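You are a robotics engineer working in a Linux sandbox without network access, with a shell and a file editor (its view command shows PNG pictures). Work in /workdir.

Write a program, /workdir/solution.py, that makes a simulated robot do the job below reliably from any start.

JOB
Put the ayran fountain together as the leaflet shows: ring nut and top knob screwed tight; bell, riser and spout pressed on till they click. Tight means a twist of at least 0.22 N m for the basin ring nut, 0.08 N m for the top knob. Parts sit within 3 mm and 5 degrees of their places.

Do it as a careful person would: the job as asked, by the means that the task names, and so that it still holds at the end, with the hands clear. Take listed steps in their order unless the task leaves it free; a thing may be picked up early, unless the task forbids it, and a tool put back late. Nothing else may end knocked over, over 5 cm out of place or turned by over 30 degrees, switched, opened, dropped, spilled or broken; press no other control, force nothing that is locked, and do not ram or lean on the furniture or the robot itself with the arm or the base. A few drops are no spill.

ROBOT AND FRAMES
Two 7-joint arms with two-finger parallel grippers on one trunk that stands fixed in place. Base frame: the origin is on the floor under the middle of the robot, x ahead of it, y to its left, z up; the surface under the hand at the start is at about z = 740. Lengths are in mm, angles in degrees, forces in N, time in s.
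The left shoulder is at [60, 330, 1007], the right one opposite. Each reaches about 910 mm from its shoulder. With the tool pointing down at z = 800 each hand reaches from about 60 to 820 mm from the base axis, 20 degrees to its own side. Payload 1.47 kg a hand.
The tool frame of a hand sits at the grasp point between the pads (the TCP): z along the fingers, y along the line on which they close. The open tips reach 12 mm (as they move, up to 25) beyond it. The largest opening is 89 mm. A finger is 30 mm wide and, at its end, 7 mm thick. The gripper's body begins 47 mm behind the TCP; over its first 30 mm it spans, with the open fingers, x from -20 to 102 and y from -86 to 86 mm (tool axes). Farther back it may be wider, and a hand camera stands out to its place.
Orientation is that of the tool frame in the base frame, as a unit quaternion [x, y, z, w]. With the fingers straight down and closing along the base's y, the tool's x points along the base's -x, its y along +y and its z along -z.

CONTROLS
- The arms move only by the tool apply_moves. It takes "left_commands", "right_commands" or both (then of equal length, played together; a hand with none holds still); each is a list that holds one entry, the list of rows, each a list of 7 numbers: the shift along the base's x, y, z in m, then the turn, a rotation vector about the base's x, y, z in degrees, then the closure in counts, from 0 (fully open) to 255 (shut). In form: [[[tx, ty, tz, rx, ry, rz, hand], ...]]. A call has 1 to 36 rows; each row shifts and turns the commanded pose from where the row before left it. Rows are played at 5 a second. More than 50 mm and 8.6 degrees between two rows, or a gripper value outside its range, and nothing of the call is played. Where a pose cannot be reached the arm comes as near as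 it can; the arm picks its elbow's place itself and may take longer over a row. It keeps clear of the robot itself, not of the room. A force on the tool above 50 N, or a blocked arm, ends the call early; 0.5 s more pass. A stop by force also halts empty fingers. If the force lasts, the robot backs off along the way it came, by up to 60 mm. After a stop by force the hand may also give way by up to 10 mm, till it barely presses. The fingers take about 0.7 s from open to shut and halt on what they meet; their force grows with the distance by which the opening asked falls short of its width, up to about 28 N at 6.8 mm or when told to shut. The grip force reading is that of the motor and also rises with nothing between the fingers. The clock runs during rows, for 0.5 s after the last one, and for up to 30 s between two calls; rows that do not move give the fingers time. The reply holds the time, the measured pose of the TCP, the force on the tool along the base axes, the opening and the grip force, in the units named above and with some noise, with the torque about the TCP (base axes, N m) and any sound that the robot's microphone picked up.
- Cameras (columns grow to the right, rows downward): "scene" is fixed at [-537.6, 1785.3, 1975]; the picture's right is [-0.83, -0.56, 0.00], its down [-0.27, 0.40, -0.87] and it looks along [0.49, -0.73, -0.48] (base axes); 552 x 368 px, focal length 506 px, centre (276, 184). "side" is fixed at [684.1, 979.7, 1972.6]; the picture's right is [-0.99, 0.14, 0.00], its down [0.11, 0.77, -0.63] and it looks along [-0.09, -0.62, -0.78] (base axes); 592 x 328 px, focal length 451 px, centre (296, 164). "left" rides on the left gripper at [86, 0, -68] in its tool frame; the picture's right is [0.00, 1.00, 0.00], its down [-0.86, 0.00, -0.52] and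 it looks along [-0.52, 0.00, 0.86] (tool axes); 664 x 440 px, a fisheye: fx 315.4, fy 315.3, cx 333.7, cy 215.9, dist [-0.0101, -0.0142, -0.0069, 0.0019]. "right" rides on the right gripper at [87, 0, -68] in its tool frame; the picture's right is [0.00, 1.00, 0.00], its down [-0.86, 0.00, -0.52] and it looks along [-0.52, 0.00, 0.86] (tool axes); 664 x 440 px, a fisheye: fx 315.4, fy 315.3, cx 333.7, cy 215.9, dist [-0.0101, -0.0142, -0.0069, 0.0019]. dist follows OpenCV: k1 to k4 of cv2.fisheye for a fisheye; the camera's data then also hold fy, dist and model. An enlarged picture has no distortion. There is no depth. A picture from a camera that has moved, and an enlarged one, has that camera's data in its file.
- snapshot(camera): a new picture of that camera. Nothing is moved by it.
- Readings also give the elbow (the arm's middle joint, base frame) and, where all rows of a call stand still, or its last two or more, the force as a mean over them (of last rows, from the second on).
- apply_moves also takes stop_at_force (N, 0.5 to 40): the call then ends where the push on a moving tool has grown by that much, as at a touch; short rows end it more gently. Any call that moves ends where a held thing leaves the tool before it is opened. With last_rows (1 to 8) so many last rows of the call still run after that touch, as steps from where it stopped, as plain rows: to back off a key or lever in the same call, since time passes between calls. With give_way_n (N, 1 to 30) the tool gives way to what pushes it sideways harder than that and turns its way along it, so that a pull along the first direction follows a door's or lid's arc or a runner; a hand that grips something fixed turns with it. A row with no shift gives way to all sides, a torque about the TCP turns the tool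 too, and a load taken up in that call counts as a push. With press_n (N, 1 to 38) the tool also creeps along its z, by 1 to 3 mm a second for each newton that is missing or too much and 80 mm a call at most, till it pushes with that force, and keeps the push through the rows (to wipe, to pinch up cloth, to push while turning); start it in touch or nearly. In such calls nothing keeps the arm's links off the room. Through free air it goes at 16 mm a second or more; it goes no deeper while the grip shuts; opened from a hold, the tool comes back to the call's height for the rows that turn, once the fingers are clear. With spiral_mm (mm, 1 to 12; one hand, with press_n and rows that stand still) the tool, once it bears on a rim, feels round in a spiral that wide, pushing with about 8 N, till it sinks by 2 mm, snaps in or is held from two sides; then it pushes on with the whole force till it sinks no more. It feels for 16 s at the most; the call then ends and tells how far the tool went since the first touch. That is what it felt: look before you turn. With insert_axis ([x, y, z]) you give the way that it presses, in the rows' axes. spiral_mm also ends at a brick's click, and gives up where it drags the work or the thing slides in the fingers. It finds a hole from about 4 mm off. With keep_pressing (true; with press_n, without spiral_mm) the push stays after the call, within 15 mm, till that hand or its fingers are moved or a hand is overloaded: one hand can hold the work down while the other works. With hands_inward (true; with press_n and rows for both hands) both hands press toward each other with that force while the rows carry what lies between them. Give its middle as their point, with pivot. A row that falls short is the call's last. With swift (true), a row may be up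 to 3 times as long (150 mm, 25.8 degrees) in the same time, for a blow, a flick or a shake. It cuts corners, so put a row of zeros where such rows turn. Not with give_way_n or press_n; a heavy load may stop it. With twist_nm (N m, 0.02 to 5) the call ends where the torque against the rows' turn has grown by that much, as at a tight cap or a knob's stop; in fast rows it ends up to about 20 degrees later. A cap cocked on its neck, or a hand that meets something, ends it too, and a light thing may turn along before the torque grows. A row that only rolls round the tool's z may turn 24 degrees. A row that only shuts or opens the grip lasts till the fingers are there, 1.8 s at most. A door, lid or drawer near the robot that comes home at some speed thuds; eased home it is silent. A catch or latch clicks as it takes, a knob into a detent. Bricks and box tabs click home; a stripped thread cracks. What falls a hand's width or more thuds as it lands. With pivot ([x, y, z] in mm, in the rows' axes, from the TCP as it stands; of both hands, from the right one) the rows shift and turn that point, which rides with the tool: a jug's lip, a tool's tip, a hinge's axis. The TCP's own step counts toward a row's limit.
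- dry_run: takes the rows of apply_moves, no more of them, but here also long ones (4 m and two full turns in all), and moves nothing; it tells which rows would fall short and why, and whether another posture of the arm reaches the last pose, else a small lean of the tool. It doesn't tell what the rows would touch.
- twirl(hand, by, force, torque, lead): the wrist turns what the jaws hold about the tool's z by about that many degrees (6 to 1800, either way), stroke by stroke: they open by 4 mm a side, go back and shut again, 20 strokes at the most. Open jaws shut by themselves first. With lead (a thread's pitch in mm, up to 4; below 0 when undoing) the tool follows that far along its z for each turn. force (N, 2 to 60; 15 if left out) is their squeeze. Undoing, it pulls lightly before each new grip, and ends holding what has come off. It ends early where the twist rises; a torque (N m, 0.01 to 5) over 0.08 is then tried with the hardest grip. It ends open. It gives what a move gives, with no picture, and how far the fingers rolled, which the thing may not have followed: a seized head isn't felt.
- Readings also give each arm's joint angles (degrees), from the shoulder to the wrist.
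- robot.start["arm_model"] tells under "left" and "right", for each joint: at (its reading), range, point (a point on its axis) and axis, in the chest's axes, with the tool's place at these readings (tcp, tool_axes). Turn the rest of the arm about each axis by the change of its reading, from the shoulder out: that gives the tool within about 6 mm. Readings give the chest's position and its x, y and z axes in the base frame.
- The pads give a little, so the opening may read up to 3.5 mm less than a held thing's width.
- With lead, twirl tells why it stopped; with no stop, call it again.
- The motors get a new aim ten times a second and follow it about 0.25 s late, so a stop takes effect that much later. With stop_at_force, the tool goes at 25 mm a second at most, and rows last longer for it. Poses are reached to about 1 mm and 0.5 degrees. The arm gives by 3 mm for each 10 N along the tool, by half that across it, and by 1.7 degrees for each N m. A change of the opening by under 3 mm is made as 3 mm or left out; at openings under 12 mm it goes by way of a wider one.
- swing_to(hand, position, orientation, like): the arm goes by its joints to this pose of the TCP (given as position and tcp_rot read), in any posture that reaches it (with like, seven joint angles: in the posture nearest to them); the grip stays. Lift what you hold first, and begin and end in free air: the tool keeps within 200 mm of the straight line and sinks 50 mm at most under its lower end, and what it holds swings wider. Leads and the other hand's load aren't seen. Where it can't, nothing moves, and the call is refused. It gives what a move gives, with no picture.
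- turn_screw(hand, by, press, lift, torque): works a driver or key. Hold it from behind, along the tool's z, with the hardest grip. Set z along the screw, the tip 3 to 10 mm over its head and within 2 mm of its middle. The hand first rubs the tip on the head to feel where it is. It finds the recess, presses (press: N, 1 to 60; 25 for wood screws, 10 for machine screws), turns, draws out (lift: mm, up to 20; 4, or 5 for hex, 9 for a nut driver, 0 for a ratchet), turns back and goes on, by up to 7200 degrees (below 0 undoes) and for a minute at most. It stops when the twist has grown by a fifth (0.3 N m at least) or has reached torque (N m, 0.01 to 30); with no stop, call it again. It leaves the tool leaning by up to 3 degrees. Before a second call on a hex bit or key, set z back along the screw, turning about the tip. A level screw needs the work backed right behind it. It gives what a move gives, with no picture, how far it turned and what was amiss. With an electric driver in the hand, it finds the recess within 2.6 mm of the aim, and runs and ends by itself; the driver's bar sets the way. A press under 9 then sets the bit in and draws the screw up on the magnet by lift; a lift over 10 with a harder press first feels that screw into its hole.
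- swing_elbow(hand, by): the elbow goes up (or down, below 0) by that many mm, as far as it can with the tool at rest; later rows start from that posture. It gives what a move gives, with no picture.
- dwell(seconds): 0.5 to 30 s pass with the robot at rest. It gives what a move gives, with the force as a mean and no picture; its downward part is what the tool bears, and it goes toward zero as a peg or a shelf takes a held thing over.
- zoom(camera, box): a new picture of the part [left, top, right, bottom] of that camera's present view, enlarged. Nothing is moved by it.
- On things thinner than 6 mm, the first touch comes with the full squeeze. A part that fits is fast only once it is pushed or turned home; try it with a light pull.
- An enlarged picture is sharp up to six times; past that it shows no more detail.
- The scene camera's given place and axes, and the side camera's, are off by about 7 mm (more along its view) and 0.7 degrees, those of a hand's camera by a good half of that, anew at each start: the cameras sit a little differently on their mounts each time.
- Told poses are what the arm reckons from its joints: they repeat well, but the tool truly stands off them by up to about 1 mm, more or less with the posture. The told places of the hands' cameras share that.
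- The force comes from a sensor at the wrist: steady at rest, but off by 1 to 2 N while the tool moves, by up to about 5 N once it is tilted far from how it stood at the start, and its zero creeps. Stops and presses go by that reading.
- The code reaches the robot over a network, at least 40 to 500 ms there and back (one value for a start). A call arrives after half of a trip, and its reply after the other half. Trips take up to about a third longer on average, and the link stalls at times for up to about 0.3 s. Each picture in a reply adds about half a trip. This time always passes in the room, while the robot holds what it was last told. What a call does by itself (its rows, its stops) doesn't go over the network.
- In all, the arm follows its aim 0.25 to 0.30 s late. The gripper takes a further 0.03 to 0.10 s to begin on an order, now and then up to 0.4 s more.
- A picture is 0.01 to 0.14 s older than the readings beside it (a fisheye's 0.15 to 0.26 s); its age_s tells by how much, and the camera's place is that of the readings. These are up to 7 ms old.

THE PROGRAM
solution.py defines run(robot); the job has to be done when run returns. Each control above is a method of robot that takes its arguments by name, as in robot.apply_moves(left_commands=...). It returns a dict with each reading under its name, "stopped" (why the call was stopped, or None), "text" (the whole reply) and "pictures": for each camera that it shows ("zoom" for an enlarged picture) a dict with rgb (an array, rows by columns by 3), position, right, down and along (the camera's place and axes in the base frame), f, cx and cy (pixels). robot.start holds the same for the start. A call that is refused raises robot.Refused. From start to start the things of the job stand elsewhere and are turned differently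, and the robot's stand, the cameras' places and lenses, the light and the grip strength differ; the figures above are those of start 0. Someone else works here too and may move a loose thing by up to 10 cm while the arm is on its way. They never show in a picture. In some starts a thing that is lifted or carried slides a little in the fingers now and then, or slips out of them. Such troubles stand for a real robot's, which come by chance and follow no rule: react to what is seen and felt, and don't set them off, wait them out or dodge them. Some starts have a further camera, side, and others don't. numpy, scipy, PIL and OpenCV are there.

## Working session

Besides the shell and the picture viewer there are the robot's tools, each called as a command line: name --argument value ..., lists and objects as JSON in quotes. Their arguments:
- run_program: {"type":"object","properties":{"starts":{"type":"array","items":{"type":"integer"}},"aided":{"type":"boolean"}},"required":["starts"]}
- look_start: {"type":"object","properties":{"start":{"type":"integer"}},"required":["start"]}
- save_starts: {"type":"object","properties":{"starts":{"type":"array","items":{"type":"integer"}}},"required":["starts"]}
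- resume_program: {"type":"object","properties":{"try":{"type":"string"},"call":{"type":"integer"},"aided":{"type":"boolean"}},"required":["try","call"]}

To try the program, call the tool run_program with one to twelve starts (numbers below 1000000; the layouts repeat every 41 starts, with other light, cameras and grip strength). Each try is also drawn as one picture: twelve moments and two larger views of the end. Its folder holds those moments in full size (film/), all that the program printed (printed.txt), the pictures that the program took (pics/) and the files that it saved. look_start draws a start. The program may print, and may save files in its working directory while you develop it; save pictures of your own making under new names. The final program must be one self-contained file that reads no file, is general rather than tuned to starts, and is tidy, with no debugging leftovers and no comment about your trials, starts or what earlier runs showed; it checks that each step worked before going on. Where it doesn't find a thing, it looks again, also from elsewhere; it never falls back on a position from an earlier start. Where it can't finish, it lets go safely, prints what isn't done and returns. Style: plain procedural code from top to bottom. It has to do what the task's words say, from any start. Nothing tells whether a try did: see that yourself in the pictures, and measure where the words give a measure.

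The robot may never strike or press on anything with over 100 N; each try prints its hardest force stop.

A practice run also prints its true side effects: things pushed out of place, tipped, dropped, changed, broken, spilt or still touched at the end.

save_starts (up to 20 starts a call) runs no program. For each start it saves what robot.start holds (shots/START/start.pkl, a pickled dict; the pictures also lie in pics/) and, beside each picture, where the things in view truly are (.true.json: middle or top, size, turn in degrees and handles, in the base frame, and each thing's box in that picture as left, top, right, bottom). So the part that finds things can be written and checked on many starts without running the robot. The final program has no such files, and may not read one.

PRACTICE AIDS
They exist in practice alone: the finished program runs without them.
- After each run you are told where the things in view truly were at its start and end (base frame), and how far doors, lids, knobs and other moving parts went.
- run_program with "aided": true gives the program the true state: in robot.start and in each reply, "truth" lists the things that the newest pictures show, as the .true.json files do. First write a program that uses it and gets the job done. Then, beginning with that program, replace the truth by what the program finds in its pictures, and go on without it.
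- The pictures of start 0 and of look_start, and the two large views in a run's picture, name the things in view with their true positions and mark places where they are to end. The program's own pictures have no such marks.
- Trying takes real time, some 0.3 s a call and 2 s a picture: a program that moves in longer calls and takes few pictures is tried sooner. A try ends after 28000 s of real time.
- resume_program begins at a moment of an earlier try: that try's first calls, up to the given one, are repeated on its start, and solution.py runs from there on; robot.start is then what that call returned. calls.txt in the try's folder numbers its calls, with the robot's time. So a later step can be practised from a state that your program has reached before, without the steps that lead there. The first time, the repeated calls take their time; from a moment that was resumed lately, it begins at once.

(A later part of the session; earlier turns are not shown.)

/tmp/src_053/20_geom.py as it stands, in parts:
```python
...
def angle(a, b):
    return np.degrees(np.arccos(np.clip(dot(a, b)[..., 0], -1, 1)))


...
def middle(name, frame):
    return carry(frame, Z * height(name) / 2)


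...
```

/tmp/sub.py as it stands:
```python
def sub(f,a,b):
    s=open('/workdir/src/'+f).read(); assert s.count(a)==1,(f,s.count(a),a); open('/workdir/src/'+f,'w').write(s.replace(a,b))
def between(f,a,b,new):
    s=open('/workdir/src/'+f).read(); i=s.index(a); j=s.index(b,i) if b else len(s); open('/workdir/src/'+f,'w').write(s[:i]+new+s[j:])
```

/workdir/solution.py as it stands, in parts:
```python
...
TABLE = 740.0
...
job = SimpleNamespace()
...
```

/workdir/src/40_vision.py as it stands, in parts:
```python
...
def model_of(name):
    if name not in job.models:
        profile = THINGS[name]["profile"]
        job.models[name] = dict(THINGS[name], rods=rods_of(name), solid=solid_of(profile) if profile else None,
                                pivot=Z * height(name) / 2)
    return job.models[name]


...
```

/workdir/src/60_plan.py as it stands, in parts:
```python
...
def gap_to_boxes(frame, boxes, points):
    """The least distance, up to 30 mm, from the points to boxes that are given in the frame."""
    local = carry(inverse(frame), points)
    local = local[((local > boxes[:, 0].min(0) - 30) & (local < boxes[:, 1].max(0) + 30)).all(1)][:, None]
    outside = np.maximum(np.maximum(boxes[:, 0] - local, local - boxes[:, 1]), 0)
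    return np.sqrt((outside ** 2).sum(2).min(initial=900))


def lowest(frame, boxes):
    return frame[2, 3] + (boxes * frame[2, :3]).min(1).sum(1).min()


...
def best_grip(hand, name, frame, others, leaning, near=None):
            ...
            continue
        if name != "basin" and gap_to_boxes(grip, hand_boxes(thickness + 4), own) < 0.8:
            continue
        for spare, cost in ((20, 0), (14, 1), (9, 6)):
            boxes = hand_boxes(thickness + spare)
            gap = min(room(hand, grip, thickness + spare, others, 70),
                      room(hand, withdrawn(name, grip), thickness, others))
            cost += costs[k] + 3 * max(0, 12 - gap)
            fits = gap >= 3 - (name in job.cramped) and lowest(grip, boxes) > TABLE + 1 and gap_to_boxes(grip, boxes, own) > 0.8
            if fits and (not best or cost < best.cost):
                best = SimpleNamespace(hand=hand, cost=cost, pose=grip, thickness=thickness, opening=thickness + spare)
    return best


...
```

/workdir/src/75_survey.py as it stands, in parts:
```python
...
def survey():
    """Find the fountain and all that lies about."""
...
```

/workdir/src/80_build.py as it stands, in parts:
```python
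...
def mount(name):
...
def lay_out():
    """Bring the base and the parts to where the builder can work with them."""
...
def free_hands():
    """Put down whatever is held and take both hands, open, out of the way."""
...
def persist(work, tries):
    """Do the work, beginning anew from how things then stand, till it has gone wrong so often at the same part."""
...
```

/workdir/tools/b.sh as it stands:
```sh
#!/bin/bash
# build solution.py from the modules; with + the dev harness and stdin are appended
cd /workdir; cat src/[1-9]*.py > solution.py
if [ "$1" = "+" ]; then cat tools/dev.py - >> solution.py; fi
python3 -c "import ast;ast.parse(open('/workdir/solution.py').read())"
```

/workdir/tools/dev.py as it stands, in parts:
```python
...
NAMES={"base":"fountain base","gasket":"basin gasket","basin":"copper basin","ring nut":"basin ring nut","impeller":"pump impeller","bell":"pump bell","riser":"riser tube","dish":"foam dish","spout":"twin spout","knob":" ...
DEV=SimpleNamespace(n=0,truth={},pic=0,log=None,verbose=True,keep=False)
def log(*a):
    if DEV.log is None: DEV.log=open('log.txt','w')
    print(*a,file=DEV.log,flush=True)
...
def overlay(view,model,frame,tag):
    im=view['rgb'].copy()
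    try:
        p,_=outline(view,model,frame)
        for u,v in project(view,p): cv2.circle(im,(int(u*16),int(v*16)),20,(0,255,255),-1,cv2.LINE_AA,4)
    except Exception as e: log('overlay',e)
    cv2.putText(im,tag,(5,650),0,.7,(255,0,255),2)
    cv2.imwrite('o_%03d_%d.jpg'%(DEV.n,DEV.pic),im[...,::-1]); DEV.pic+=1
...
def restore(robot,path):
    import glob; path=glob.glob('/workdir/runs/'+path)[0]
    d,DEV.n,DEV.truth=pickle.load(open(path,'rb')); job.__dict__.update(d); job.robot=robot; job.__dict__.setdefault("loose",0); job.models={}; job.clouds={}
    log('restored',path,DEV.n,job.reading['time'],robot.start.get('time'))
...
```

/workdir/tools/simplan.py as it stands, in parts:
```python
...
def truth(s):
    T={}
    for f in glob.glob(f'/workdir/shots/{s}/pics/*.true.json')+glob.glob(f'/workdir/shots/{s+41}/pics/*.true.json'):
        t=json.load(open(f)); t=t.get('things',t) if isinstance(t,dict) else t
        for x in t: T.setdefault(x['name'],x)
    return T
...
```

```bash
cd /workdir; cat src/10_const.py src/30_motion.py src/50_camera.py; cat /tmp/stage.py /tmp/t2.py; cat tools/sp.sh
```

```text
"""Put the ayran fountain together as its leaflet shows.

The parts are found and measured by fitting their outlines to the pictures of the
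hand cameras.  The left hand builds; the right hand fetches what the left cannot
reach and turns the parts that lie on their sides.  Lengths are in mm, angles in
degrees, forces in N, and a pose is a 4 x 4 matrix in the robot's base frame.
"""
from itertools import product
from types import SimpleNamespace

import cv2
import numpy as np
from scipy.spatial import cKDTree
from scipy.spatial.transform import Rotation
from scipy.stats import qmc

TABLE = 740.0
X, Y, Z = np.eye(3)
BUILDER, HELPER = "left", "right"
SIDE = {"left": 1, "right": -1}

# ---------------------------------------------------------------- the things
# The leaflet's origin is the middle of its lower edge; its sheet leans back along this direction.
UP_THE_SHEET = np.array([np.sin(0.5), 0, np.cos(0.5)])

# A thing's z axis is the fountain's axis and its origin the middle of its underside.
# "profile" is its half section as (radius, height); "rods" are (from, to, radius),
# repeated "fold" times round the axis; a rod without thickness is a plain edge.
# "fins" are boxes, by their far corner, that hide what lies behind them.
# "lobes" are the number and depth of the ribs round it, and "spins" the turns about its axis
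# that a fit tries out.  A "reversible" thing is the same either way up.
# "grip" is the thickness between the pads and the stretch of the axis that they may cover.
# "seat" is the height of the underside in the finished fountain, "host" the part that takes
# it, and "entry" how far above its seat it meets that part.  A part either "clicks" home, or
# has a "thread" (its length, and the twist in N m to tighten it with), or just rests there.
# "rests" are the ways in which a part can lie: the turn about its axis, the tilt of that axis,
# the height of the origin, and the tilt at which to let it go again.  Where the two tilts differ
# the part is upset, and is righted by its "purchase": the thickness between the pads and the
# ends of the line that they are to cover.  Otherwise it is handed over as it lies, the helper's
# fingers covering it up to the height "share"; "ends" are the heights of two faces by which it
# can be moved as well, and how far short of its axis the finger tips then stay.
THINGS = {
    "base": dict(
        profile=[(0, 0), (85, 0), (85, 48), (83, 50), (74, 50), (74, 59), (66, 59), (66, 50),
                 (14, 50), (14, 78.4), (12.2, 82.4), (3.5, 82.4), (3.5, 96), (0, 96)],
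        colour="blue", grip=(28, 61, 78), seat=0),
    "shaft": dict(
        profile=[(0, 82), (2.9, 82), (2.9, 95.5), (0, 95.5)],
        rods=[((2.8, -2.5, 96), (2.8, 2.5, 96), 0), ((3, -2.5, 82.5), (3, 2.5, 82.5), 0),
              ((2.8, 2.8, 83), (2.8, 2.8, 95), 0)],
        fold=4),
    "gasket": dict(
        profile=[(15.8, 0), (26, 0), (26, 9), (15.8, 9), (14.6, 7.8), (14.6, 1.2)],
        reversible=True, colour="red", grip=(52, 0, 9), seat=50, host="base", entry=32.4),
    "basin": dict(
        profile=[(15, 0), (79, 0), (105.3, 59.2), (101, 59.5), (80.4, 4.1), (15, 2.9)],
        colour="copper", grip=(4, 0, 60), seat=59, host="base", entry=23.4),
    "ring nut": dict(
        profile=[(15.5, 0), (20.1, 0), (20.4, 0.3), (20.4, 15.6), (20.1, 15.9), (15.5, 15.9), (14.5, 14.9), (14.5, 1)],
        lobes=(12, 0.55), spins=(0, 7.5, 15, 22.5), reversible=True, colour="black", grip=(42.6, 1, 15.7),
        seat=62.5, host="base", entry=20, thread=(6, 0.3),
        rests=[(0, 90, 20.8, 20)], purchase=(42.2, (0, 0, 1), (0, 0, 15))),
    "impeller": dict(
        profile=[(0, 0), (8.5, 0), (8.5, 17), (7.5, 18), (0, 18)],
        rods=[((3.25, -3.25, z), (3.25, 3.25, z), 0) for z in (-0.1, 18.1)]
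        + [((19, -1.35, z), (19, 1.35, z), 0) for z in (0, 9)]
        + [((9, y, z), (19, y, z), 0) for y in (-1.35, 1.35) for z in (0, 9)]
        + [((19, y, 0), (19, y, 9), 0) for y in (-1.35, 1.35)],
        fins=[(18.8, 1.15, 8.8), (1.15, 18.8, 8.8)], fold=4, colour="green", grip=(17, 8.7, 17),
        seat=82.5, host="base", entry=13.5,
        rests=[(45, 90, 14.4, 25), (45, 123.4, 17, 36), (45, 179.5, 18, 123.4)],
        purchase=(29, (-9.5, 9.5, 0), (-9.5, 9.5, 9))),
    "bell": dict(
        profile=[(22, 0), (26.5, 0), (26.5, 45), (13, 45), (13, 61), (10, 61), (8.6, 59.6),
                 (8.6, 45), (0, 45), (0, 42), (22, 42)],
        colour="grey", grip=(26, 45, 61), seat=62.5, host="impeller", entry=38, clicks=True,
        rests=[(0, 90, 26.5, 10), (0, 130, 49.3, 90), (0, 179.5, 61, 100)],
        purchase=(53, (0, 0, 15), (0, 0, 40))),
    "riser": dict(
        profile=[(6.9, 0), (7.2, 0), (8.3, 1.5), (8.3, 32), (14.5, 32), (14.5, 36), (8.3, 36), (8.3, 90),
                 (7.2, 92), (6.9, 92)],
        colour="grey", grip=(16.4, 36, 72), seat=108, host="bell", entry=16, clicks=True,
        rests=[(0, 96.5, 18.2, 96.5)], share=29, ends=(32, 36, 10.2)),
    "dish": dict(
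        profile=[(8.9, 0), (35.7, 0), (55.5, 21.5), (53, 21.5), (34.5, 2.5), (12.5, 2.5), (12.5, 31.6),
                 (10.1, 31.6), (8.9, 30.4)],
        colour="copper", grip=(25, 9, 31), seat=144, host="riser", entry=56),
    "spout": dict(
        profile=[(9.9, 0), (14, 0), (14, 24), (12, 26), (3, 26), (3, 34.5), (2, 36), (0, 36), (0, 14),
                 (8.6, 14), (8.6, 1.3)],
        rods=[((0, 14, 21.2), (0, 24.5, 27.2), 3.9), ((0, 26, 27.8), (0, 36.3, 24.6), 3.9),
              ((0, 38.6, 21), (0, 41, 10), 3.9)],
        fold=2, spins=range(-28, 29, 7), colour="brass", grip=(28, 0, 26),
        seat=186, host="riser", entry=14, clicks=True,
        rests=[(0, 90, 14, 90), (0, 135, 26.9, 90)], share=10, ends=(0, 36, -4),
        purchase=(28, (0, 0, 1), (0, 0, 15))),
    "knob": dict(
        profile=[(4.3, 0), (10.1, 0), (10.6, 0.5), (10.6, 11.5), (10.5, 16), (7, 21), (3, 24.1), (2, 28), (0, 28),
                 (0, 10), (3.3, 10), (3.3, 1)],
        lobes=(10, 0.4), spins=(0, 9, 18, 27), colour="brass", grip=(22.8, 0, 12),
        seat=212, host="spout", entry=10, thread=(6, 0.12),
        rests=[(0, 90, 11.3, 90), (0, 125, 17.8, 90)], share=5, ends=(0, 28, -3.5),
        purchase=(22.8, (0, 0, 1), (0, 0, 12))),
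    "stand": dict(
        profile=[(0, 3), (14, 3), (14, 21), (10.2, 21), (9.2, 20), (9.2, 4), (0, 4)],
        rods=[((35, -35, 3), (35, 0, 3), 0), ((35, 0, 3), (35, 35, 3), 0)],
        fold=4, colour="grey"),
    "leaflet": dict(
        profile=[],
        rods=[(w * UP_THE_SHEET - 210 * Y, w * UP_THE_SHEET + 210 * Y, 0) for w in (0, 7, 95)]
        + [(y * Y, y * Y + 150 * UP_THE_SHEET, 0) for y in (-210, -201, -100.5, 0, 100.5, 201, 210)]),
}
ORDER = ["gasket", "basin", "ring nut", "impeller", "bell", "riser", "dish", "spout", "knob"]
SEARCH_ORDER = ["leaflet", "base", "basin", "dish", "gasket", "impeller", "spout", "knob", "ring nut", "stand",
                "bell", "riser"]
LOOKOUTS = [(HELPER, 570, -80), (HELPER, 570, -330), (BUILDER, 570, 80), (BUILDER, 570, 330),
            (BUILDER, 440, 200), (BUILDER, 640, 220), (HELPER, 440, -200), (HELPER, 640, -220)]
# The things into which a part may fall, and the heights of their floors.
BOWLS = {"base": 50, "basin": 3.5, "dish": 2.5}
FAIR, SURE = 0.3, 0.55
SWIVELS = (0, -2, 2, -5, 5, -9, 9, -13, 13, -17, 17, -22, 22, -27, 27, -32, 32)
HUES = {"red": 2, "copper": 18, "brass": 41, "green": 133, "blue": 219}

# Straight stretches of the open fingers' outline as the hand's own camera sees it (tool frame).
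FINGER_EDGES = [((9.2, 44.6, 11.38), (-9.5, 44.6, 11.38)), ((-15.2, 44.6, 4.9), (-15.2, 44.6, -23.7)),
                ((13, 51.5, 12.2), (13, 48, 12.2)), ((15, 51.8, 7.7), (15, 51.8, -4.7)),
                ((8, 58, -2.4), (8, 58, -22.5)), ((7, 65.78, -34.8), (7, 71.81, -40.99))]
OPEN = 88.8
# The force (N) with which the top of the fountain and the hand resist a millimetre of offset between them.
SWAY = 2.0

job = SimpleNamespace()


class Trouble(Exception):
    """A step did not go as planned."""


# ------------------------------------------------------------------ the arms
def call(control, **arguments):
    reply = getattr(job.robot, control)(**arguments)
    if "left_position" in reply:
        job.reading = reply
    heard = reply["text"].partition("heard:")[2].partition("\n")[0]
    job.loose = max(0, job.loose + heard.count("pop") - heard.count("snap"))
    return reply


def other(hand):
    return HELPER if hand == BUILDER else BUILDER


def tool(hand):
    return pose(job.reading[hand + "_position"], Rotation.from_quat(job.reading[hand + "_tcp_rot"]).as_matrix())


def force(hand):
    return np.array(job.reading[hand + "_wrist_force"])


def joints(hand):
    return job.reading[hand + "_joint angles"]


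def width(hand):
    return job.reading[hand + "_gripper_width"]


def tip(opening):
    """How far the finger tips reach beyond the TCP."""
    return np.sqrt(50 ** 2 - (opening / 2 - 11) ** 2) - 25


def hand_boxes(opening):
    """The hand as boxes (low corner, high corner) in its tool frame."""
    inner, end = opening / 2, tip(opening)
    knuckle = 53 + 0.37 * opening
    finger = [((-15, inner, end - 42), (15, inner + 7.5, end)), ((-8, inner, end - 45), (8, inner + 14, end - 11)),
              ((-14, inner, end - 62), (14, inner + 22, end - 39)), ((-8, inner, end - 95), (8, knuckle, end - 56))]
    mirrored = [((a[0], -b[1], a[2]), (b[0], -a[1], b[2])) for a, b in finger]
    body = [((-24, -51, -90), (24, 51, -47)), ((-38, -51, -185), (38, 51, -90)), ((-48, -51, -260), (48, 51, -185)),
            ((-56, -20, -120), (-30, 20, -83)), ((40, -14, -100), (106, 14, -66))]
    return np.array(finger + mirrored + body, float)


def posture(hand, positions, along):
    """The elbow-up arm that has its TCP at these positions and its tool along these directions.

    Returns the wrist, its distance from the shoulder, the forearm's direction, and the
    direction across the tool from which the last joint counts its roll.
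    """
    flange = positions - 247 * along - job.shoulder[hand]
    forearm = unit(flange * (1, 1, 0))
    for _ in range(4):
        outward = unit(forearm - along * dot(forearm, along))
        wrist = flange - 76 * outward
        stretch = np.linalg.norm(wrist, axis=-1, keepdims=True)
        dip = np.arccos(np.clip((stretch ** 2 + 351.2 ** 2 - 297.7 ** 2) / (2 * stretch * 351.2), -1, 1)) + 0.222
        reach = wrist / stretch
        forearm = reach * np.cos(dip) - unit(Z - reach * reach[..., 2:]) * np.sin(dip)
    return wrist + job.shoulder[hand], stretch[..., 0], forearm, outward


def roll_of(hand, frames):
    outward = posture(hand, frames[..., :3, 3], frames[..., :3, 2])[3]
    return np.degrees(np.arctan2(dot(outward, frames[..., :3, 1]), dot(outward, frames[..., :3, 0])))[..., 0]


def strain(hand, frames):
    """How near the poses bring the arm to its limits; it cannot be relied on from 1 up."""
    wrist, stretch, forearm, _ = posture(hand, frames[..., :3, 3], frames[..., :3, 2])
    bend = angle(forearm, frames[..., :3, 2])
    to_other_arm = np.linalg.norm((wrist - job.shoulder[other(hand)] - 120 * X)[..., :2], axis=-1)
    nearness = [(stretch - 590) / 50, (260 - stretch) / 50, (40 - bend) / 20, (bend - 105) / 20,
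                (np.abs(roll_of(hand, frames)) - 105) / 40, (240 - to_other_arm) / 60]
    return np.clip(np.max(nearness, axis=0), 0, None)


def rolled(hand, position, along, roll):
    """The tool pose with the last joint at about this roll; at 0 the camera is on the far side."""
    return aimed(position, along, posture(hand, position, along)[3]) @ turn(Z, -roll)


def glide(hand, start, goal, first_roll):
    """Poses along a straight line, turning the way that the last joint allows."""
    last_roll = roll_of(hand, goal)
    span = max(np.linalg.norm(goal[:3, 3] - start[:3, 3]) / 28,
               (abs(last_roll - first_roll) + angle(start[:3, 2], goal[:3, 2])) / 5)
    parts = np.linspace(0, 1, int(span) + 3)[1:]
    parts = 0.5 * parts + 0.25 * (1 - np.cos(np.pi * parts))
    blends = [start + t * (goal - start) for t in parts]
    return [rolled(hand, blend[:3, 3], unit(blend[:3, 2]), first_roll + t * (last_roll - first_roll))
            for t, blend in zip(parts, blends)]


def present_roll(hand):
    joint = joints(hand)[6] * SIDE[hand]
    roll = roll_of(hand, tool(hand))
    return roll + 360 * round((joint - roll) / 360)


def elbow_up_joints(hand, frame):
    """Roughly the joint angles that hold the tool at this pose with the elbow on top."""
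    wrist, _, forearm, _ = posture(hand, frame[:3, 3], frame[:3, 2])
    ahead = unit((wrist - job.shoulder[hand]) * (1, 1, 0))
    aside, elbow = np.cross(Z, ahead), wrist - 351.2 * forearm - job.shoulder[hand]
    lean = heading((elbow[2], elbow @ ahead)) - 5
    twist = heading((frame[:3, 2] @ np.cross(aside, forearm), frame[:3, 2] @ aside))
    return (-SIDE[hand] * heading(ahead), lean, 0, angle(unit(elbow), forearm), -SIDE[hand] * twist,
            angle(forearm, frame[:3, 2]), SIDE[hand] * roll_of(hand, frame))


def rows_through(hand, frames, longest=40):
    rows = []
    for a, b in zip([tool(hand), *frames], frames):
        shift, rotation = b[:3, 3] - a[:3, 3], turn_between(a, b)
        count = int(max(np.linalg.norm(shift) / longest, np.linalg.norm(rotation) / 8.4)) + 1
        rows += [[*(shift / 1000 / count), *(rotation / count)]] * count
    return rows


def play(hand, rows, rest=0, **options):
    """Play rows of shift and turn, then rest for some rows; returns the last reply."""
    rows = [[*map(float, row), job.closure[hand]] for row in rows + [[0] * 6] * rest]
    for first in range(0, len(rows), 36):
        reply = call("apply_moves", **{hand + "_commands": [rows[first:first + 36]]}, **options)
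        if reply["stopped"]:
            break
    return reply


def line(hand, goal, step=20, rest=1, **options):
    return play(hand, rows_through(hand, [goal], step), rest, **options)


def settle(hand, goal, tolerance=0.45):
    """Work the last bit of error out of the tool's pose; the joints stick a little."""
    for _ in range(5):
        error = np.r_[goal[:3, 3] - tool(hand)[:3, 3], turn_between(tool(hand), goal)]
        if np.linalg.norm(error * (1, 1, 0.5, 0.6, 0.6, 0.2)) < tolerance:
            return
        play(hand, [list(0.7 * error * (1e-3, 1e-3, 1e-3, 1, 1, 1))], 2)


def swing(hand, goal, like):
    """Go to the goal by the joints, in the posture nearest to these angles."""
    call("swing_to", hand=hand, position=goal[:3, 3].tolist(), like=[float(joint) for joint in like],
         orientation=Rotation.from_matrix(goal[:3, :3]).as_quat().tolist())


def set_opening(hand, opening):
    job.closure[hand] = int(np.clip(round((OPEN - opening) / 0.349), 0, 255))
    play(hand, [], 1)
    return width(hand)


# ---------------------------------------------------------- the hand cameras
def told_camera(picture):
    axes = np.c_[picture["right"], picture["down"], picture["along"]]
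    return pose(picture["position"], Rotation.from_matrix(axes).as_matrix())


def picture_of(hand, points, margin, screens=()):
    """An enlarged picture that covers the points (base frame) and a margin round them, ready for fitting."""
    lens = job.lens[hand]
    local = carry(inverse(tool(hand) @ job.camera[hand]), points)
    off_axis = np.hypot(local[:, :1], local[:, 1:2]) + 1e-9
    pixels = (lens["cx"], lens["cy"]) + lens["f"] * np.arctan2(off_axis, local[:, 2:]) * local[:, :2] / off_axis
    extent = lens["rgb"].shape[1::-1]
    border = lens["f"] * margin / np.linalg.norm(local, axis=1, keepdims=True)
    low = np.clip((pixels - border).min(0), 0, np.subtract(extent, 40))
    high = np.clip((pixels + border).max(0), low + 40, extent)
    picture = call("zoom", camera=hand, box=[int(v) for v in (*low, *high)])["pictures"]["zoom"]
    camera = tool(hand) @ job.camera[hand]
    rgb = np.ascontiguousarray(picture["rgb"], np.uint8)
    hands = [(tool(h), hand_boxes(width(h))[:-1 if h == hand else None]) for h in (BUILDER, HELPER)]
    return dict(rgb=rgb, smooth=cv2.GaussianBlur(rgb.astype(np.float32), (0, 0), 1.2), fields={},
                eye=camera[:3, 3], axes=camera[:3, :3], f=picture["f"], hands=hands,
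                centre=np.array([picture["cx"], picture["cy"]]) - 0.5, screens=list(screens))


def calibrate(hand):
    """Measure how the camera sits on the hand, from the outline of the open fingers."""
    edges = [(np.multiply(a, (1, side, 1)), np.multiply(b, (1, side, 1)), 0)
             for a, b in FINGER_EDGES for side in (-1, 1)]
    fingers = dict(profile=[], rods=edges, solid=None, pivot=np.zeros(3))
    job.camera[hand] = job.told_mount[hand]
    view = picture_of(hand, carry(tool(hand), [(20, y, z) for y, z in ((-75, -30), (75, -30), (0, 15), (0, -55))]), 0)
    view["hands"] = []
    guesses = [shifted(tool(hand), depth * view["axes"][:, 2]) for depth in np.arange(-20, 20.1, 1.25)]
    score, seen = locate(view, fingers, guesses, view["axes"], 9, (3, 3, 3, 0.7, 0.7, 0.7), 0.7)
    job.camera[hand] = inverse(seen) @ tool(hand) @ job.told_mount[hand]
    return score


def begin(robot):
    job.robot, job.reading = robot, robot.start
    job.models, job.lens, job.told_mount, job.camera, job.shoulder = {}, {}, {}, {}, {}
    job.clouds, job.at, job.held, job.built = {}, {}, {}, ["base"]
    job.closure, job.zone, job.blocked, job.loose = {BUILDER: 0, HELPER: 0}, None, [], 0
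    job.strays, job.cramped = set(), set()
    for hand in (BUILDER, HELPER):
        job.shoulder[hand] = np.add(robot.start["chest position"], robot.start["arm_model"][hand]["point"][0])
        job.lens[hand] = robot.start["pictures"][hand]
        job.camera[hand] = job.told_mount[hand] = inverse(tool(hand)) @ told_camera(job.lens[hand])


# ---- staged drops into bowls
DEV.cap=2600; DEV.dropped=None; DEV.plan=None; DEV.fails=0
_line_up=line_up
def line_up(name):
    if name in DEV.plan:
        DEV.plan.remove(name); rng=DEV.rng
        spin, entry = seating_turn(name), THINGS[name]["entry"]
        hover = shifted(seat(name, job.at["base"]) @ spin, Z * (entry + 38)) @ inverse(job.held[BUILDER].hold)
        d=unit((tool(BUILDER)-hover)[:3,3]*(1,1,0)); r=rng.uniform(15,75); where='fountain'
        goal=shifted(hover,d*r+Z*rng.uniform(0,40))
        if name in ('ring nut','impeller','bell','riser') and rng.random()<0.25 and job.at['dish'][1,3]>-200:
            where='dish'; goal=rolled(BUILDER,job.at['dish'][:3,3]+(*rng.uniform(-28,28,2),130+height(name)),-Z,0)
        travel(BUILDER, raised(BUILDER,goal,0))
        log('== DROP',name,where,'r %.0f'%r)
        set_opening(BUILDER,width(BUILDER)+20); play(BUILDER,[],8); del job.held[BUILDER]; DEV.dropped=name
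        raise Trouble('staged drop of the '+name)
    return _line_up(name)
_vr=views_round
def views_round(bowl):
    vs=_vr(bowl)
    pickle.dump(dict(bowl=bowl,at=dict(job.at),name=sys._getframe(1).f_locals.get('name'),truth=dict(DEV.truth),
        views=[dict({k:x for k,x in v.items() if k not in('smooth','fields','rgb')},png=cv2.imencode('.png',v['rgb'])[1]) for v in vs]),open('s_%03d.pkl'%DEV.n,'wb'))
    DEV.views=vs; DEV.verbose=False; return vs
_fs=find_stray
def find_stray(name,bowl):
    t=time.process_time(); s,f=_fs(name,bowl); DEV.verbose=True; tr=DEV.truth.get(NAMES[name],{})
    log('== STRAY',name,bowl,'%.2f'%s,'views',len(DEV.views),'cpu %.0f'%(time.process_time()-t),'call',DEV.n,f is not None and (middle(name,f).round(0),'tilt %.0f'%angle(f[:3,2],Z)),'true',tr.get('centre'),tr.get('tilt'))
    if f is not None:
        for v in DEV.views[::2]: overlay(v,model_of(name),f,'%s %.2f'%(name,s))
    return s,f
_survey=survey
def survey():
    name,DEV.dropped=DEV.dropped,None
    if name:
        checkpoint('stray_%d'%DEV.n)
        try: true_of(name)
        except KeyError: pass
        c=np.array(DEV.truth[NAMES[name]]['centre'])
        for bowl in sorted(BOWLS,key=lambda b:np.linalg.norm(job.at[b][:3,3]-c) if b in job.at else 1e9):
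            if bowl in job.at and bowl!=name and (bowl!='base' or 'basin' not in job.built) and np.linalg.norm(job.at[bowl][:2,3]-c[:2])<size(bowl)+20:
                s,f=find_stray(name,bowl)
                if s>0.42:
                    job.at[name]=f; job.strays=set() if is_on(name) else {name}; return
    _survey()
def persist(work,tries):
    bad=0
    while bad<3:
        try: return work()
        except (Trouble, job.robot.Refused) as trouble:
            print('Starting over:',trouble); bad=0 if 'staged' in str(trouble) else bad+1
            if 'no room' in str(trouble): return
_run2=run
def run(robot):
    DEV.rng=np.random.default_rng(int(robot.start['pictures']['left']['rgb'].sum()))
    DEV.plan=[n for n in PARTS if DEV.rng.random()<PARTS[n]]; log('PLAN',DEV.plan)
    _run2(robot)
PARTS={'gasket':.4,'ring nut':.6,'impeller':.6,'bell':.7,'riser':.7,'dish':.5,'spout':1}
def screw_knob(place): return True
exec(open('/tmp/bv.py').read())
import glob,time
NAMES={"base":"fountain base","gasket":"basin gasket","basin":"copper basin","ring nut":"basin ring nut","impeller":"pump impeller","bell":"pump bell","riser":"riser tube","dish":"foam dish","spout":"twin spout","knob":"top knob"}
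job.shoulder={'left':np.array([60,330,1007.]),'right':np.array([60,-330,1007.])}
for p in sys.argv[1:]:
    d=pickle.load(open(glob.glob('/workdir/runs/'+p)[0],'rb')); vs=[]
    for v in d['views']:
        v['rgb']=cv2.imdecode(v.pop('png'),1); v['fields']={}; v['smooth']=cv2.GaussianBlur(v['rgb'].astype(np.float32),(0,0),1.2); vs.append(v)
    job.at=d['at']; S.views_round=lambda b: vs; name=d['name']; t=time.time()
    s,f=S.find_stray(name,d['bowl']); tr=d['truth'][NAMES[name]]
    job.strays={name}; job.at.pop(name,None)
    g=f is not None and best_grip('left',name,f,surroundings(job.at),True)
    print(p,name,'%.2f'%s,f is not None and (middle(name,f).round(),round(angle(f[:3,2],Z))),tr['centre'],tr['tilt'],'%.0fs'%(time.time()-t),g and (round(g.cost),round(angle(g.pose[:3,2],-Z)),g.thickness),flush=True)
#!/bin/bash
cd /workdir; (OMP_NUM_THREADS=1 python3 tools/simplan.py $1 $(seq 0 20) > /tmp/p0.txt 2>&1 &  OMP_NUM_THREADS=1 python3 tools/simplan.py $1 $(seq 21 40) > /tmp/p1.txt 2>&1; wait); cat /tmp/p0.txt /tmp/p1.txt | grep -E "${2:-.}" | cut -c1-150
```

```bash
cd /workdir; python3 - <<'E'
exec(open('/tmp/sub.py').read())
sub('60_plan.py',"""            fits = gap >= 3 - (name in job.cramped) and lowest(grip, boxes) > TABLE + 1 and gap_to_boxes(grip, boxes, own) > 0.8
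            if fits and (not best or cost < best.cost):
""","""            free = gap >= 3 - (name in job.cramped) and lowest(grip, boxes) > TABLE + 1
            if free and gap_to_boxes(grip, boxes, own) > 0.8 and (not best or cost < best.cost):
""")
E
tools/b.sh; awk 'length>120 {print FILENAME": "FNR": "length}' solution.py; time tools/sp.sh 0 "FAIL|UNH|HIT|Error"; ls runs/053_start113/cp_*; sed -n 140,152p runs/053_start113/calls.txt | cut -c1-150
```

```text
runs/053_start113/cp_lay_out__195.pkl
runs/053_start113/cp_lay_out__257.pkl
runs/053_start113/cp_lay_out__30.pkl
runs/053_start113/cp_lay_out__321.pkl
runs/053_start113/cp_lay_out__389.pkl
runs/053_start113/cp_lay_out__445.pkl
runs/053_start113/cp_mount_basin_114.pkl
runs/053_start113/cp_mount_gasket_95.pkl
runs/053_start113/cp_mount_ring_nut_133.pkl
runs/053_start113/cp_survey__147.pkl
runs/053_start113/cp_survey__208.pkl
runs/053_start113/cp_survey__275.pkl
runs/053_start113/cp_survey__339.pkl
runs/053_start113/cp_survey__398.pkl
runs/053_start113/cp_survey__7.pkl
140 311.5 s apply_moves
141 312.9 s apply_moves
142 314.9 s apply_moves
143 318.4 s apply_moves
144 320.8 s apply_moves
145 323.6 s swing_to
146 326.0 s apply_moves
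147 327.4 s apply_moves
148 330.2 s swing_to
149 336.4 s apply_moves
150 336.8 s zoom
151 339.0 s zoom
152 339.9 s zoom
real	0m55.025s
user	1m43.887s
sys	0m0.370s
```

```bash
cd /workdir; cat >> tools/dev.py <<'E'
_fs=find_stray
def find_stray(name,views,floor,reach):
    t=time.process_time(); DEV.verbose=False
    try: s,f=_fs(name,views,floor,reach)
    finally: DEV.verbose=True
    tr=DEV.truth.get(NAMES[name],{})
    log('== STRAY',name,'floor',np.round(floor),'%.2f'%s,'views',len(views),'cpu %.0f'%(time.process_time()-t),'call',DEV.n,f is not None and (middle(name,f).round(0),'tilt %.0f'%angle(f[:3,2],Z)),'true',tr.get('centre'),tr.get('tilt'))
    pickle.dump(dict(floor=floor,reach=reach,at=dict(job.at),name=name,truth=dict(DEV.truth),
        views=[dict({k:x for k,x in v.items() if k not in('smooth','fields','rgb')},png=cv2.imencode('.png',v['rgb'])[1]) for v in views]),open('s_%03d.pkl'%DEV.n,'wb'))
    if f is not None:
        for v in views[::2]: overlay(v,model_of(name),f,'%s %.2f'%(name,s))
    return s,f
E
sed -i 's/job.__dict__.setdefault("loose",0);/job.__dict__.setdefault("loose",0); job.__dict__.setdefault("cramped",set());/' tools/dev.py
tools/b.sh + <<'E'
def run(robot):
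    restore(robot,'053_start113/cp_survey__147.pkl'); job.reading=robot.start; DEV.cap=1e9
    def part():
        free_hands(); survey(); lay_out(); mount('ring nut')
    persist(part,3)
E
```

```text
(no output)
```

resume_program --try "053_start113" --call 147 --aided true

```text
start 113: the program ran to its end; ended at 980 s after 163 calls; force stops 0; side effects: none; picture: runs/054_start113/film.png
truly, at the start (base frame, mm): fountain base middle [681.0, -25.0, 788.0], turned -124.0 degrees; basin gasket middle [445.0, 84.0, 744.0], turned 84.0 degrees; copper basin middle [615.0, 308.0, 770.0], turned 139.0 degrees; pump impeller middle [510.0, 11.0, 749.0], turned -172.0 degrees; foam dish middle [612.0, -469.0, 756.0], turned -65.0 degrees; basin ring nut middle [366.0, 142.0, 748.0], turned 114.0 degrees; pump bell middle [555.0, -281.0, 770.0], turned 56.0 degrees; riser tube middle [449.0, -237.0, 753.0], turned 143.0 degrees; twin spout middle [494.0, -99.0, 754.0], turned 117.0 degrees; top knob middle [385.0, -94.0, 751.0], turned 107.0 degrees; tube stand middle [655.0, -225.0, 751.0], turned -90.0 degrees
truly, at the end (base frame, mm): fountain base middle [626.0, 68.0, 788.0], turned -132.0 degrees; basin gasket middle [626.0, 69.0, 794.0], turned 172.0 degrees; copper basin middle [626.0, 69.0, 829.0], turned 123.0 degrees; pump impeller middle [407.0, -7.0, 749.0], turned -172.0 degrees; foam dish middle [467.0, 193.0, 756.0], turned -4.0 degrees; basin ring nut middle [626.0, 68.0, 810.0], turned 93.0 degrees; pump bell middle [346.0, -187.0, 770.0], turned 85.0 degrees; riser tube middle [449.0, -237.0, 753.0], turned 143.0 degrees; twin spout middle [494.0, -99.0, 754.0], turned 117.0 degrees; top knob middle [385.0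, -94.0, 751.0], turned 107.0 degrees; tube stand middle [655.0, -225.0, 751.0], turned -90.0 degrees; leaflet middle [933.0, -115.0, 873.0], turned -95.0 degrees
Starting over: the ring nut is not as it was
```

```bash
cd /workdir; grep -E "STRAY|>>|!!|CMP ring|FIT.*ring" runs/054_start113/log.txt | cut -c1-170 | head -60
```

```text
>> free_hands call 147
>> survey call 149
159 FIT scan ['ring nut'] 0.25 at [ 660.4 -230.9  740. ] moved [ 3.  -5.4 -0. ] [0. 0. 0.]
159 FIT scan ['ring nut'] 0.16 at [ 644.9 -228.4  760.8] moved [-5.4  0.9  0. ] [ -0.    0.  -21.2]
159 FIT scan ['ring nut'] 0.15 at [ 660.4 -225.8  760.8] moved [ 2.5  7.6 -0. ] [-0.   0.  -7.4]
159 FIT scan ['ring nut'] 0.13 at [ 666.3 -233.7  760.8] moved [ 1.6 -5.3  0. ] [  0.   0. -21.]
159 FIT scan ['ring nut'] 0.16 at [ 660.7 -226.3  760.8] moved [-3.1 -5.5  0. ] [ -0.    0.  -28.4]
159 FIT scan ['ring nut'] 0.14 at [ 655.8 -208.8  760.8] moved [-1.1  8.7 -0. ] [-0. -0. -7.]
159 FIT scan ['ring nut'] 0.14 at [ 654.1 -222.5  760.8] moved [ 3.7 -0.9  0. ] [ -0.   -0.  -14.3]
160 FIT scan ['ring nut'] 0.20 at [ 329.7 -194.9  740. ] moved [-6.9  3.6  0. ] [ 0. -0. -0.]
160 FIT scan ['ring nut'] 0.25 at [ 324.1 -199.4  760.8] moved [-5.6  2.8  0. ] [-0.   0.  -6.9]
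160 FIT scan ['ring nut'] 0.19 at [ 335.2 -200.4  760.8] moved [-2.   5.9 -0. ] [ -0.    0.  -21.4]
160 FIT scan ['ring nut'] 0.19 at [ 344.1 -197.7  760.8] moved [ 0.   3.7 -0. ] [ 0.   0.  21.4]
160 FIT scan ['ring nut'] 0.24 at [ 341.8 -194.1  760.8] moved [-1.3 -0.3  0. ] [  0.   -0.  -20.6]
160 FIT scan ['ring nut'] 0.19 at [ 339.2 -184.7  760.8] moved [3.  5.8 0. ] [ -0.    0.  -14.3]
160 FIT scan ['ring nut'] 0.17 at [ 325.3 -198.4  760.8] moved [-4.4 -3.8  0. ] [-0.  -0.  21.3]
161 FIT scan ['ring nut'] 0.13 at [ 370.6 -194.9  740. ] moved [-3.5 -5.5 -0. ] [-0. -0.  0.]
161 FIT scan ['ring nut'] 0.14 at [ 362.2 -187.9  760.8] moved [-5.   5.4  0. ] [ -0.    0.  -28.7]
161 FIT scan ['ring nut'] 0.16 at [ 373.4 -209.7  760.8] moved [ -1.2 -12.3  -0. ] [-0.  -0.  28.5]
161 FIT scan ['ring nut'] 0.11 at [ 380.4 -186.5  760.8] moved [-1.1  5.9 -0. ] [ 0.   0.  21.9]
161 FIT scan ['ring nut'] 0.14 at [ 375.3 -176.5  760.8] moved [-5.2  8.3  0. ] [ -0.    0.  -14.6]
161 FIT scan ['ring nut'] 0.13 at [ 364.5 -197.4  760.8] moved [ -9.1 -15.9   0. ] [-0.  -0.  22.1]
161 FIT scan ['ring nut'] 0.13 at [ 372.3 -187.6  760.8] moved [ 5.1 -2.   0. ] [-0.  -0.   8.2]
167 FIT scan ['ring nut'] 0.00 at [679.7  -9.9 740. ] moved [ -4. -16.   0.] [0. 0. 0.]
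167 FIT scan ['ring nut'] 0.00 at [671.7  -9.9 760.8] moved [ -5.  -12.2   0. ] [  0.    0.  -28.8]
167 FIT scan ['ring nut'] 0.00 at [676.3 -17.1 760.8] moved [ -7.9 -15.3   0. ] [  0.    0.  -28.8]
167 FIT scan ['ring nut'] 0.00 at [684.8 -16.1 760.8] moved [ -6.3 -19.2   0. ] [  0.    0.  -28.8]
167 FIT scan ['ring nut'] 0.00 at [687.6  -8.9 760.8] moved [ -2.5 -19.7   0. ] [ -0.    0.  -28.8]
167 FIT scan ['ring nut'] 0.00 at [683.1  -2.7 760.8] moved [ -0.1 -16.7   0. ] [  0.    0.  -28.8]
167 FIT scan ['ring nut'] 0.00 at [675.4  -3.2 760.8] moved [ -1.3 -13.1   0. ] [  0.    0.  -28.8]
173 FIT scan ['ring nut'] 0.05 at [791.9 634.4 740. ] moved [  0.  -13.9   0. ] [-0. -0.  0.]
173 FIT scan ['ring nut'] 0.14 at [792.5 642.8 760.8] moved [ 7.6 -1.6 -0. ] [ -0.    0.  -28.7]
173 FIT scan ['ring nut'] 0.10 at [789.5 640.3 760.8] moved [-2.9 -0.  -0. ] [-0.  -0.  28.1]
173 FIT scan ['ring nut'] 0.40 at [804.7 657.6 760.8] moved [ 5.5 12.2 -0. ] [ 0.   0.  -0.4]
173 FIT scan ['ring nut'] 0.14 at [810.9 652.2 760.8] moved [12.6 -0.8 -0. ] [  0.   -0.  -29.6]
173 FIT scan ['ring nut'] 0.11 at [784.9 664.  760.8] moved [-6.5  7.8 -0. ] [ 0.   0.  21.4]
173 FIT scan ['ring nut'] 0.39 at [789.8 663.  760.8] moved [ 4.9 10.9 -0. ] [0.  0.  6.9]
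174 FIT scan ['ring nut'] 0.23 at [466.5 130.7 740. ] moved [-0.8 -0.3 -0. ] [-0. -0.  0.]
174 FIT scan ['ring nut'] 0.10 at [460.  113.2 760.8] moved [ -0.4 -14.   -0. ] [ 0.  -0.  14.3]
174 FIT scan ['ring nut'] 0.27 at [462.3 137.8 760.8] moved [-5.6 14.7 -0. ] [  0.   -0.  -29.3]
174 FIT scan ['ring nut'] 0.13 at [472.1 133.6 760.8] moved [-2.7  5.5  0. ] [-0.  -0.  -0.6]
174 FIT scan ['ring nut'] 0.13 at [482.  131.3 760.8] moved [ 8.2 -4.4 -0. ] [ 0.  -0.   6.9]
174 FIT scan ['ring nut'] 0.28 at [469.2 152.1 760.8] moved [ 2.3 13.2 -0. ] [  0.   -0.  -29.2]
174 FIT scan ['ring nut'] 0.14 at [465.2 137.8 760.8] moved [ 4.8  2.9 -0. ] [  0.   0. -29.]
175 FIT scan ['ring nut'] 0.08 at [783.8 617.7 740. ] moved [ 9.1 11.1 -0. ] [-0.  0. -0.]
175 FIT scan ['ring nut'] 0.19 at [774.8 603.6 760.8] moved [ 7.   0.8 -0. ] [  0.   -0.  -21.9]
175 FIT scan ['ring nut'] 0.15 at [789.6 596.5 760.8] moved [14.3 -2.1 -0. ] [ 0.   0.  28.1]
175 FIT scan ['ring nut'] 0.43 at [787.2 614.4 760.8] moved [ 5.1 10.7 -0. ] [-0.  -0.  -0.4]
175 FIT scan ['ring nut'] 0.20 at [790.6 606.1 760.8] moved [ 9.5 -5.1  0. ] [ -0.    0.  -28.9]
175 FIT scan ['ring nut'] 0.12 at [774.8 610.5 760.8] moved [ 0.6 -4.   0. ] [-0.  -0.  14.8]
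175 FIT scan ['ring nut'] 0.42 at [768.8 611.2 760.8] moved [ 1.   0.8 -0. ] [0. 0. 7.]
178 FIT scan ['ring nut'] 0.07 at [472.7 688.7 740. ] moved [  9.5 -10.9   0. ] [0. 0. 0.]
178 FIT scan ['ring nut'] 0.53 at [455.6 697.4 760.8] moved [-0.6  1.7 -0. ] [ -0.    0.  -13.4]
178 FIT scan ['ring nut'] 0.09 at [467.5 680.2 760.8] moved [  3.8 -11.4   0. ] [ -0.    0.  -29.5]
178 FIT scan ['ring nut'] 0.13 at [464.2 698.3 760.8] moved [-6.4  1.7 -0. ] [-0.  -0.  14.6]
178 FIT scan ['ring nut'] 0.49 at [471.6 699.3 760.8] moved [ 2. -5. -0.] [ -0.    0.  -20.8]
178 FIT scan ['ring nut'] 0.11 at [476.6 694.7 760.8] moved [ 13.9 -12.8   0. ] [ -0.    0.  -29.2]
178 FIT scan ['ring nut'] 0.13 at [448.4 700.3 760.8] moved [-7.8 -3.1 -0. ] [-0.  -0.  21.8]
179 FIT scan ['ring nut'] 0.01 at [767.2 732.  740. ] moved [-9.1 11.1  0. ] [ 0. -0. -0.]
179 FIT scan ['ring nut'] 0.16 at [771.  710.6 760.8] moved [ 1.7 -6.5  0. ] [  0.   -0.  -29.4]
```

```bash
cd /workdir; grep -E "STRAY|>>|!!|CMP ring|FIT look" runs/054_start113/log.txt | cut -c1-170 | head -60; grep -E "^[0-9]+ t[0-9]+" runs/054_start113/log.txt | awk '{print $1,$2}' | tr '\n' ' '
```

```text
>> free_hands call 147
>> survey call 149
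== STRAY ring nut floor [627.  70. 802.] 0.39 views 5 cpu 82 call 211 (array([703.,  31., 813.]), 'tilt 85') true [469.0, 128.0, 761.0] 47
== STRAY ring nut floor [467. 193. 742.] 0.31 views 5 cpu 56 call 228 (array([509., 182., 749.]), 'tilt 84') true [469.0, 128.0, 761.0] 47
== STRAY ring nut floor [473. 124. 740.] 0.73 views 5 cpu 47 call 242 (array([469., 129., 763.]), 'tilt 48') true [469.0, 128.0, 761.0] 47
CMP ring nut err [0.2 1.  1.7]  yaw 52 true 70.0
>> lay_out call 242
>> relocate left ring nut True call 242
>> pick left ring nut True call 242
>> set_down left call 252
254 FIT look_in_hand ['ring nut'] 0.40 at [446.7  78.5 793.3] moved [1.  0.1 1. ] [-0.2 -0.  -0.1]
254 FIT look_in_hand ['ring nut'] 0.71 at [446.9  79.2 792.7] moved [ 0.7 -0.2  1.8] [0.8 0.6 0.5]
>> relocate left ring nut False call 258
>> pick left ring nut False call 258
261 FIT look_closely ['ring nut'] 0.22 at [449.1  66.7 760.9] moved [2.8 1.3 0.1] [-0.  -0.   4.7]
!! pick Trouble the ring nut is not as it was
>> free_hands call 261
>> survey call 265
CMP ring nut err [0.1 2.8 0.3]  yaw 0 true 78.0
>> lay_out call 285
>> mount ring nut call 285
>> pick left ring nut False call 285
288 FIT look_closely ['ring nut'] 0.76 at [446.1  76.7 739.8] moved [ 0.1 -2.1 -0.6] [-0. -0. -0.]
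>> set_on ring nut call 295
297 FIT look_in_hand ['ring nut'] 0.72 at [605.9  84.8 859.9] moved [-0.  -0.1  0.4] [ 0.1 -0.  -0. ]
297 FIT look_in_hand ['ring nut'] 0.73 at [605.8  84.9 859.8] moved [-0.1 -0.1  0.5] [ 0.1 -0.1 -0. ]
298 FIT look_at_host ['base'] 0.72 at [625.7  69.  739.3] moved [-1.3 -3.3 -0.7] [ 0. -0. -0.]
>> lower ring nut call 301
>> check_seat ring nut call 309
148 t328 149 t329 150 t332 151 t338 165 t382 168 t388 169 t390 170 t396 176 t408 181 t419 185 t428 186 t434 190 t443 191 t445 192 t451 195 t456 196 t462 200 t470 201 t472 202 t478 204 t483 206 t487 208 t492 210 t496 212 t535 213 t538 215 t541 216 t544 217 t548 219 t550 220 t552 221 t555 223 t560 225 t562 226 t564 227 t571 229 t603 230 t606 231 t612 233 t615 234 t618 235 t622 237 t626 239 t631 241 t635 243 t667 244 t669 245 t672 246 t676 247 t678 248 t680 249 t682 250 t684 251 t685 252 t688 253 t690 255 t693 256 t696 257 t697 258 t700 259 t701 260 t705 262 t711 263 t714 264 t715 265 t716 266 t719 267 t725 279 t766 281 t770 282 t772 283 t778 286 t780 287 t785 289 t787 290 t789 291 t790 292 t792 293 t794 294 t796 295 t798 296 t802 299 t806 300 t808 301 t809 302 t813 303 t878 304 t879 305 t881 306 t942 307 t976 308 t977 309 t980 
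```

```bash
cd /workdir; cat /tmp/slips.py; python3 /tmp/slips.py 2>&1 | tail -60 | cut -c1-200
```

```text
import glob,re,collections,sys
tot=collections.Counter(); sl=collections.Counter()
for f in sorted(glob.glob('/workdir/runs/0[45][13]_*/log.txt')):
    if '043' in f: continue
    seq=[]; 
    for l in open(f):
        m=re.match(r'>> pick (\w+) (.*) (True|False) call',l)
        if m: seq.append([m[2],m[1][0]+('~' if m[3]=='True' else ''),0]); 
        m=re.match(r'>> hand_over (.*) call',l)
        if m: seq.append([m[1],'H',0])
        if l.startswith('!!') and 'slipped' in l: seq[-1][2]=1
    if any(s[2] for s in seq):
        print(f.split('/')[-2],' '.join((s[0][:3].upper()+'!' if s[2] else s[0][:3])+':'+s[1] for s in seq))
        for s in seq: tot[s[0]]+=1; sl[s[0]]+=s[2]
print({k:'%d/%d'%(sl[k],tot[k]) for k in tot})
041_start57 dis:r~ spo:r~ bas:l~ gas:l bas:l rin:l imp:l bel:l ris:r ris:H DIS!:l DIS!:l dis:l spo:r spo:H kno:r kno:H kno:l
041_start78 gas:l~ bel:r~ ris:l~ DIS!:r~ dis:r~ KNO!:l~ kno:l~ gas:l bas:l rin:l imp:l bel:l ris:r ris:H dis:l spo:r SPO!:H spo:r spo:r spo:r spo:r spo:r spo:r spo:r
041_start84 dis:r~ kno:l~ kno:r~ kno:r~ bas:l~ gas:l bas:l RIN!:l rin:l imp:l bel:l ris:r ris:H dis:l spo:r spo:H kno:r kno:H KNO!:l kno:r kno:r~ kno:r kno:r kno:r kno:r
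041_start85 RIN!:l~ ris:r~ gas:l bas:l rin:l IMP!:l
051_start104 rin:l~ RIS!:l~ dis:r~ dis:r~ gas:l bas:l rin:l imp:l bel:l ris:r RIS!:H ris:l~ ris:r ris:H dis:l spo:r spo:H kno:r kno:H kno:l
051_start86 dis:r~ kno:r~ gas:l bas:l rin:l imp:l BEL!:l bel:r bel:r bel:r bel:r bel:r bel:r bel:r
051_start93 rin:l~ ris:r~ dis:r~ gas:l bas:l rin:l imp:l bel:l ris:r RIS!:H ris:r ris:H dis:l spo:r spo:H kno:r kno:H KNO!:l KNO!:l kno:l
053_start107 GAS!:l~ dis:r~ kno:r~ kno:r~ gas:l bas:l RIN!:l rin:l imp:l imp:l bel:l bel:l ris:r ris:H dis:l spo:r spo:H kno:r kno:H kno:l
053_start110 rin:l~ bel:r~ ris:r~ DIS!:r~ dis:r~ bas:l~ gas:l bas:l rin:l imp:l bel:l ris:r ris:H dis:l spo:r spo:H kno:r KNO!:H KNO!:l KNO!:l~ kno:l~ kno:r kno:H KNO!:l KNO!:l KNO!:l KNO!:l kno:l
053_start113 imp:l~ bel:r~ dis:r~ bas:l~ gas:l bas:l RIN!:l rin:l rin:l~ rin:l~ rin:l rin:l
053_start114 gas:l~ dis:r~ gas:l bas:l rin:l imp:l bel:l ris:r RIS!:H ris:r ris:H dis:l spo:r SPO!:H spo:r spo:r spo:H kno:r KNO!:H kno:r kno:H kno:l
053_start120 rin:l~ dis:r~ rin:l~ dis:r~ bas:l~ gas:l bas:l rin:l imp:l bel:l ris:r ris:H dis:l spo:r spo:H kno:r KNO!:H kno:r~ KNO!:l kno:l~ kno:l~ kno:l~ kno:l~ kno:l~ kno:l~
{'dish': '4/26', 'spout': '2/29', 'base': '0/5', 'gasket': '1/15', 'basin': '0/12', 'ring nut': '4/25', 'impeller': '1/13', 'bell': '1/21', 'riser': '4/30', 'knob': '14/58'}
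```

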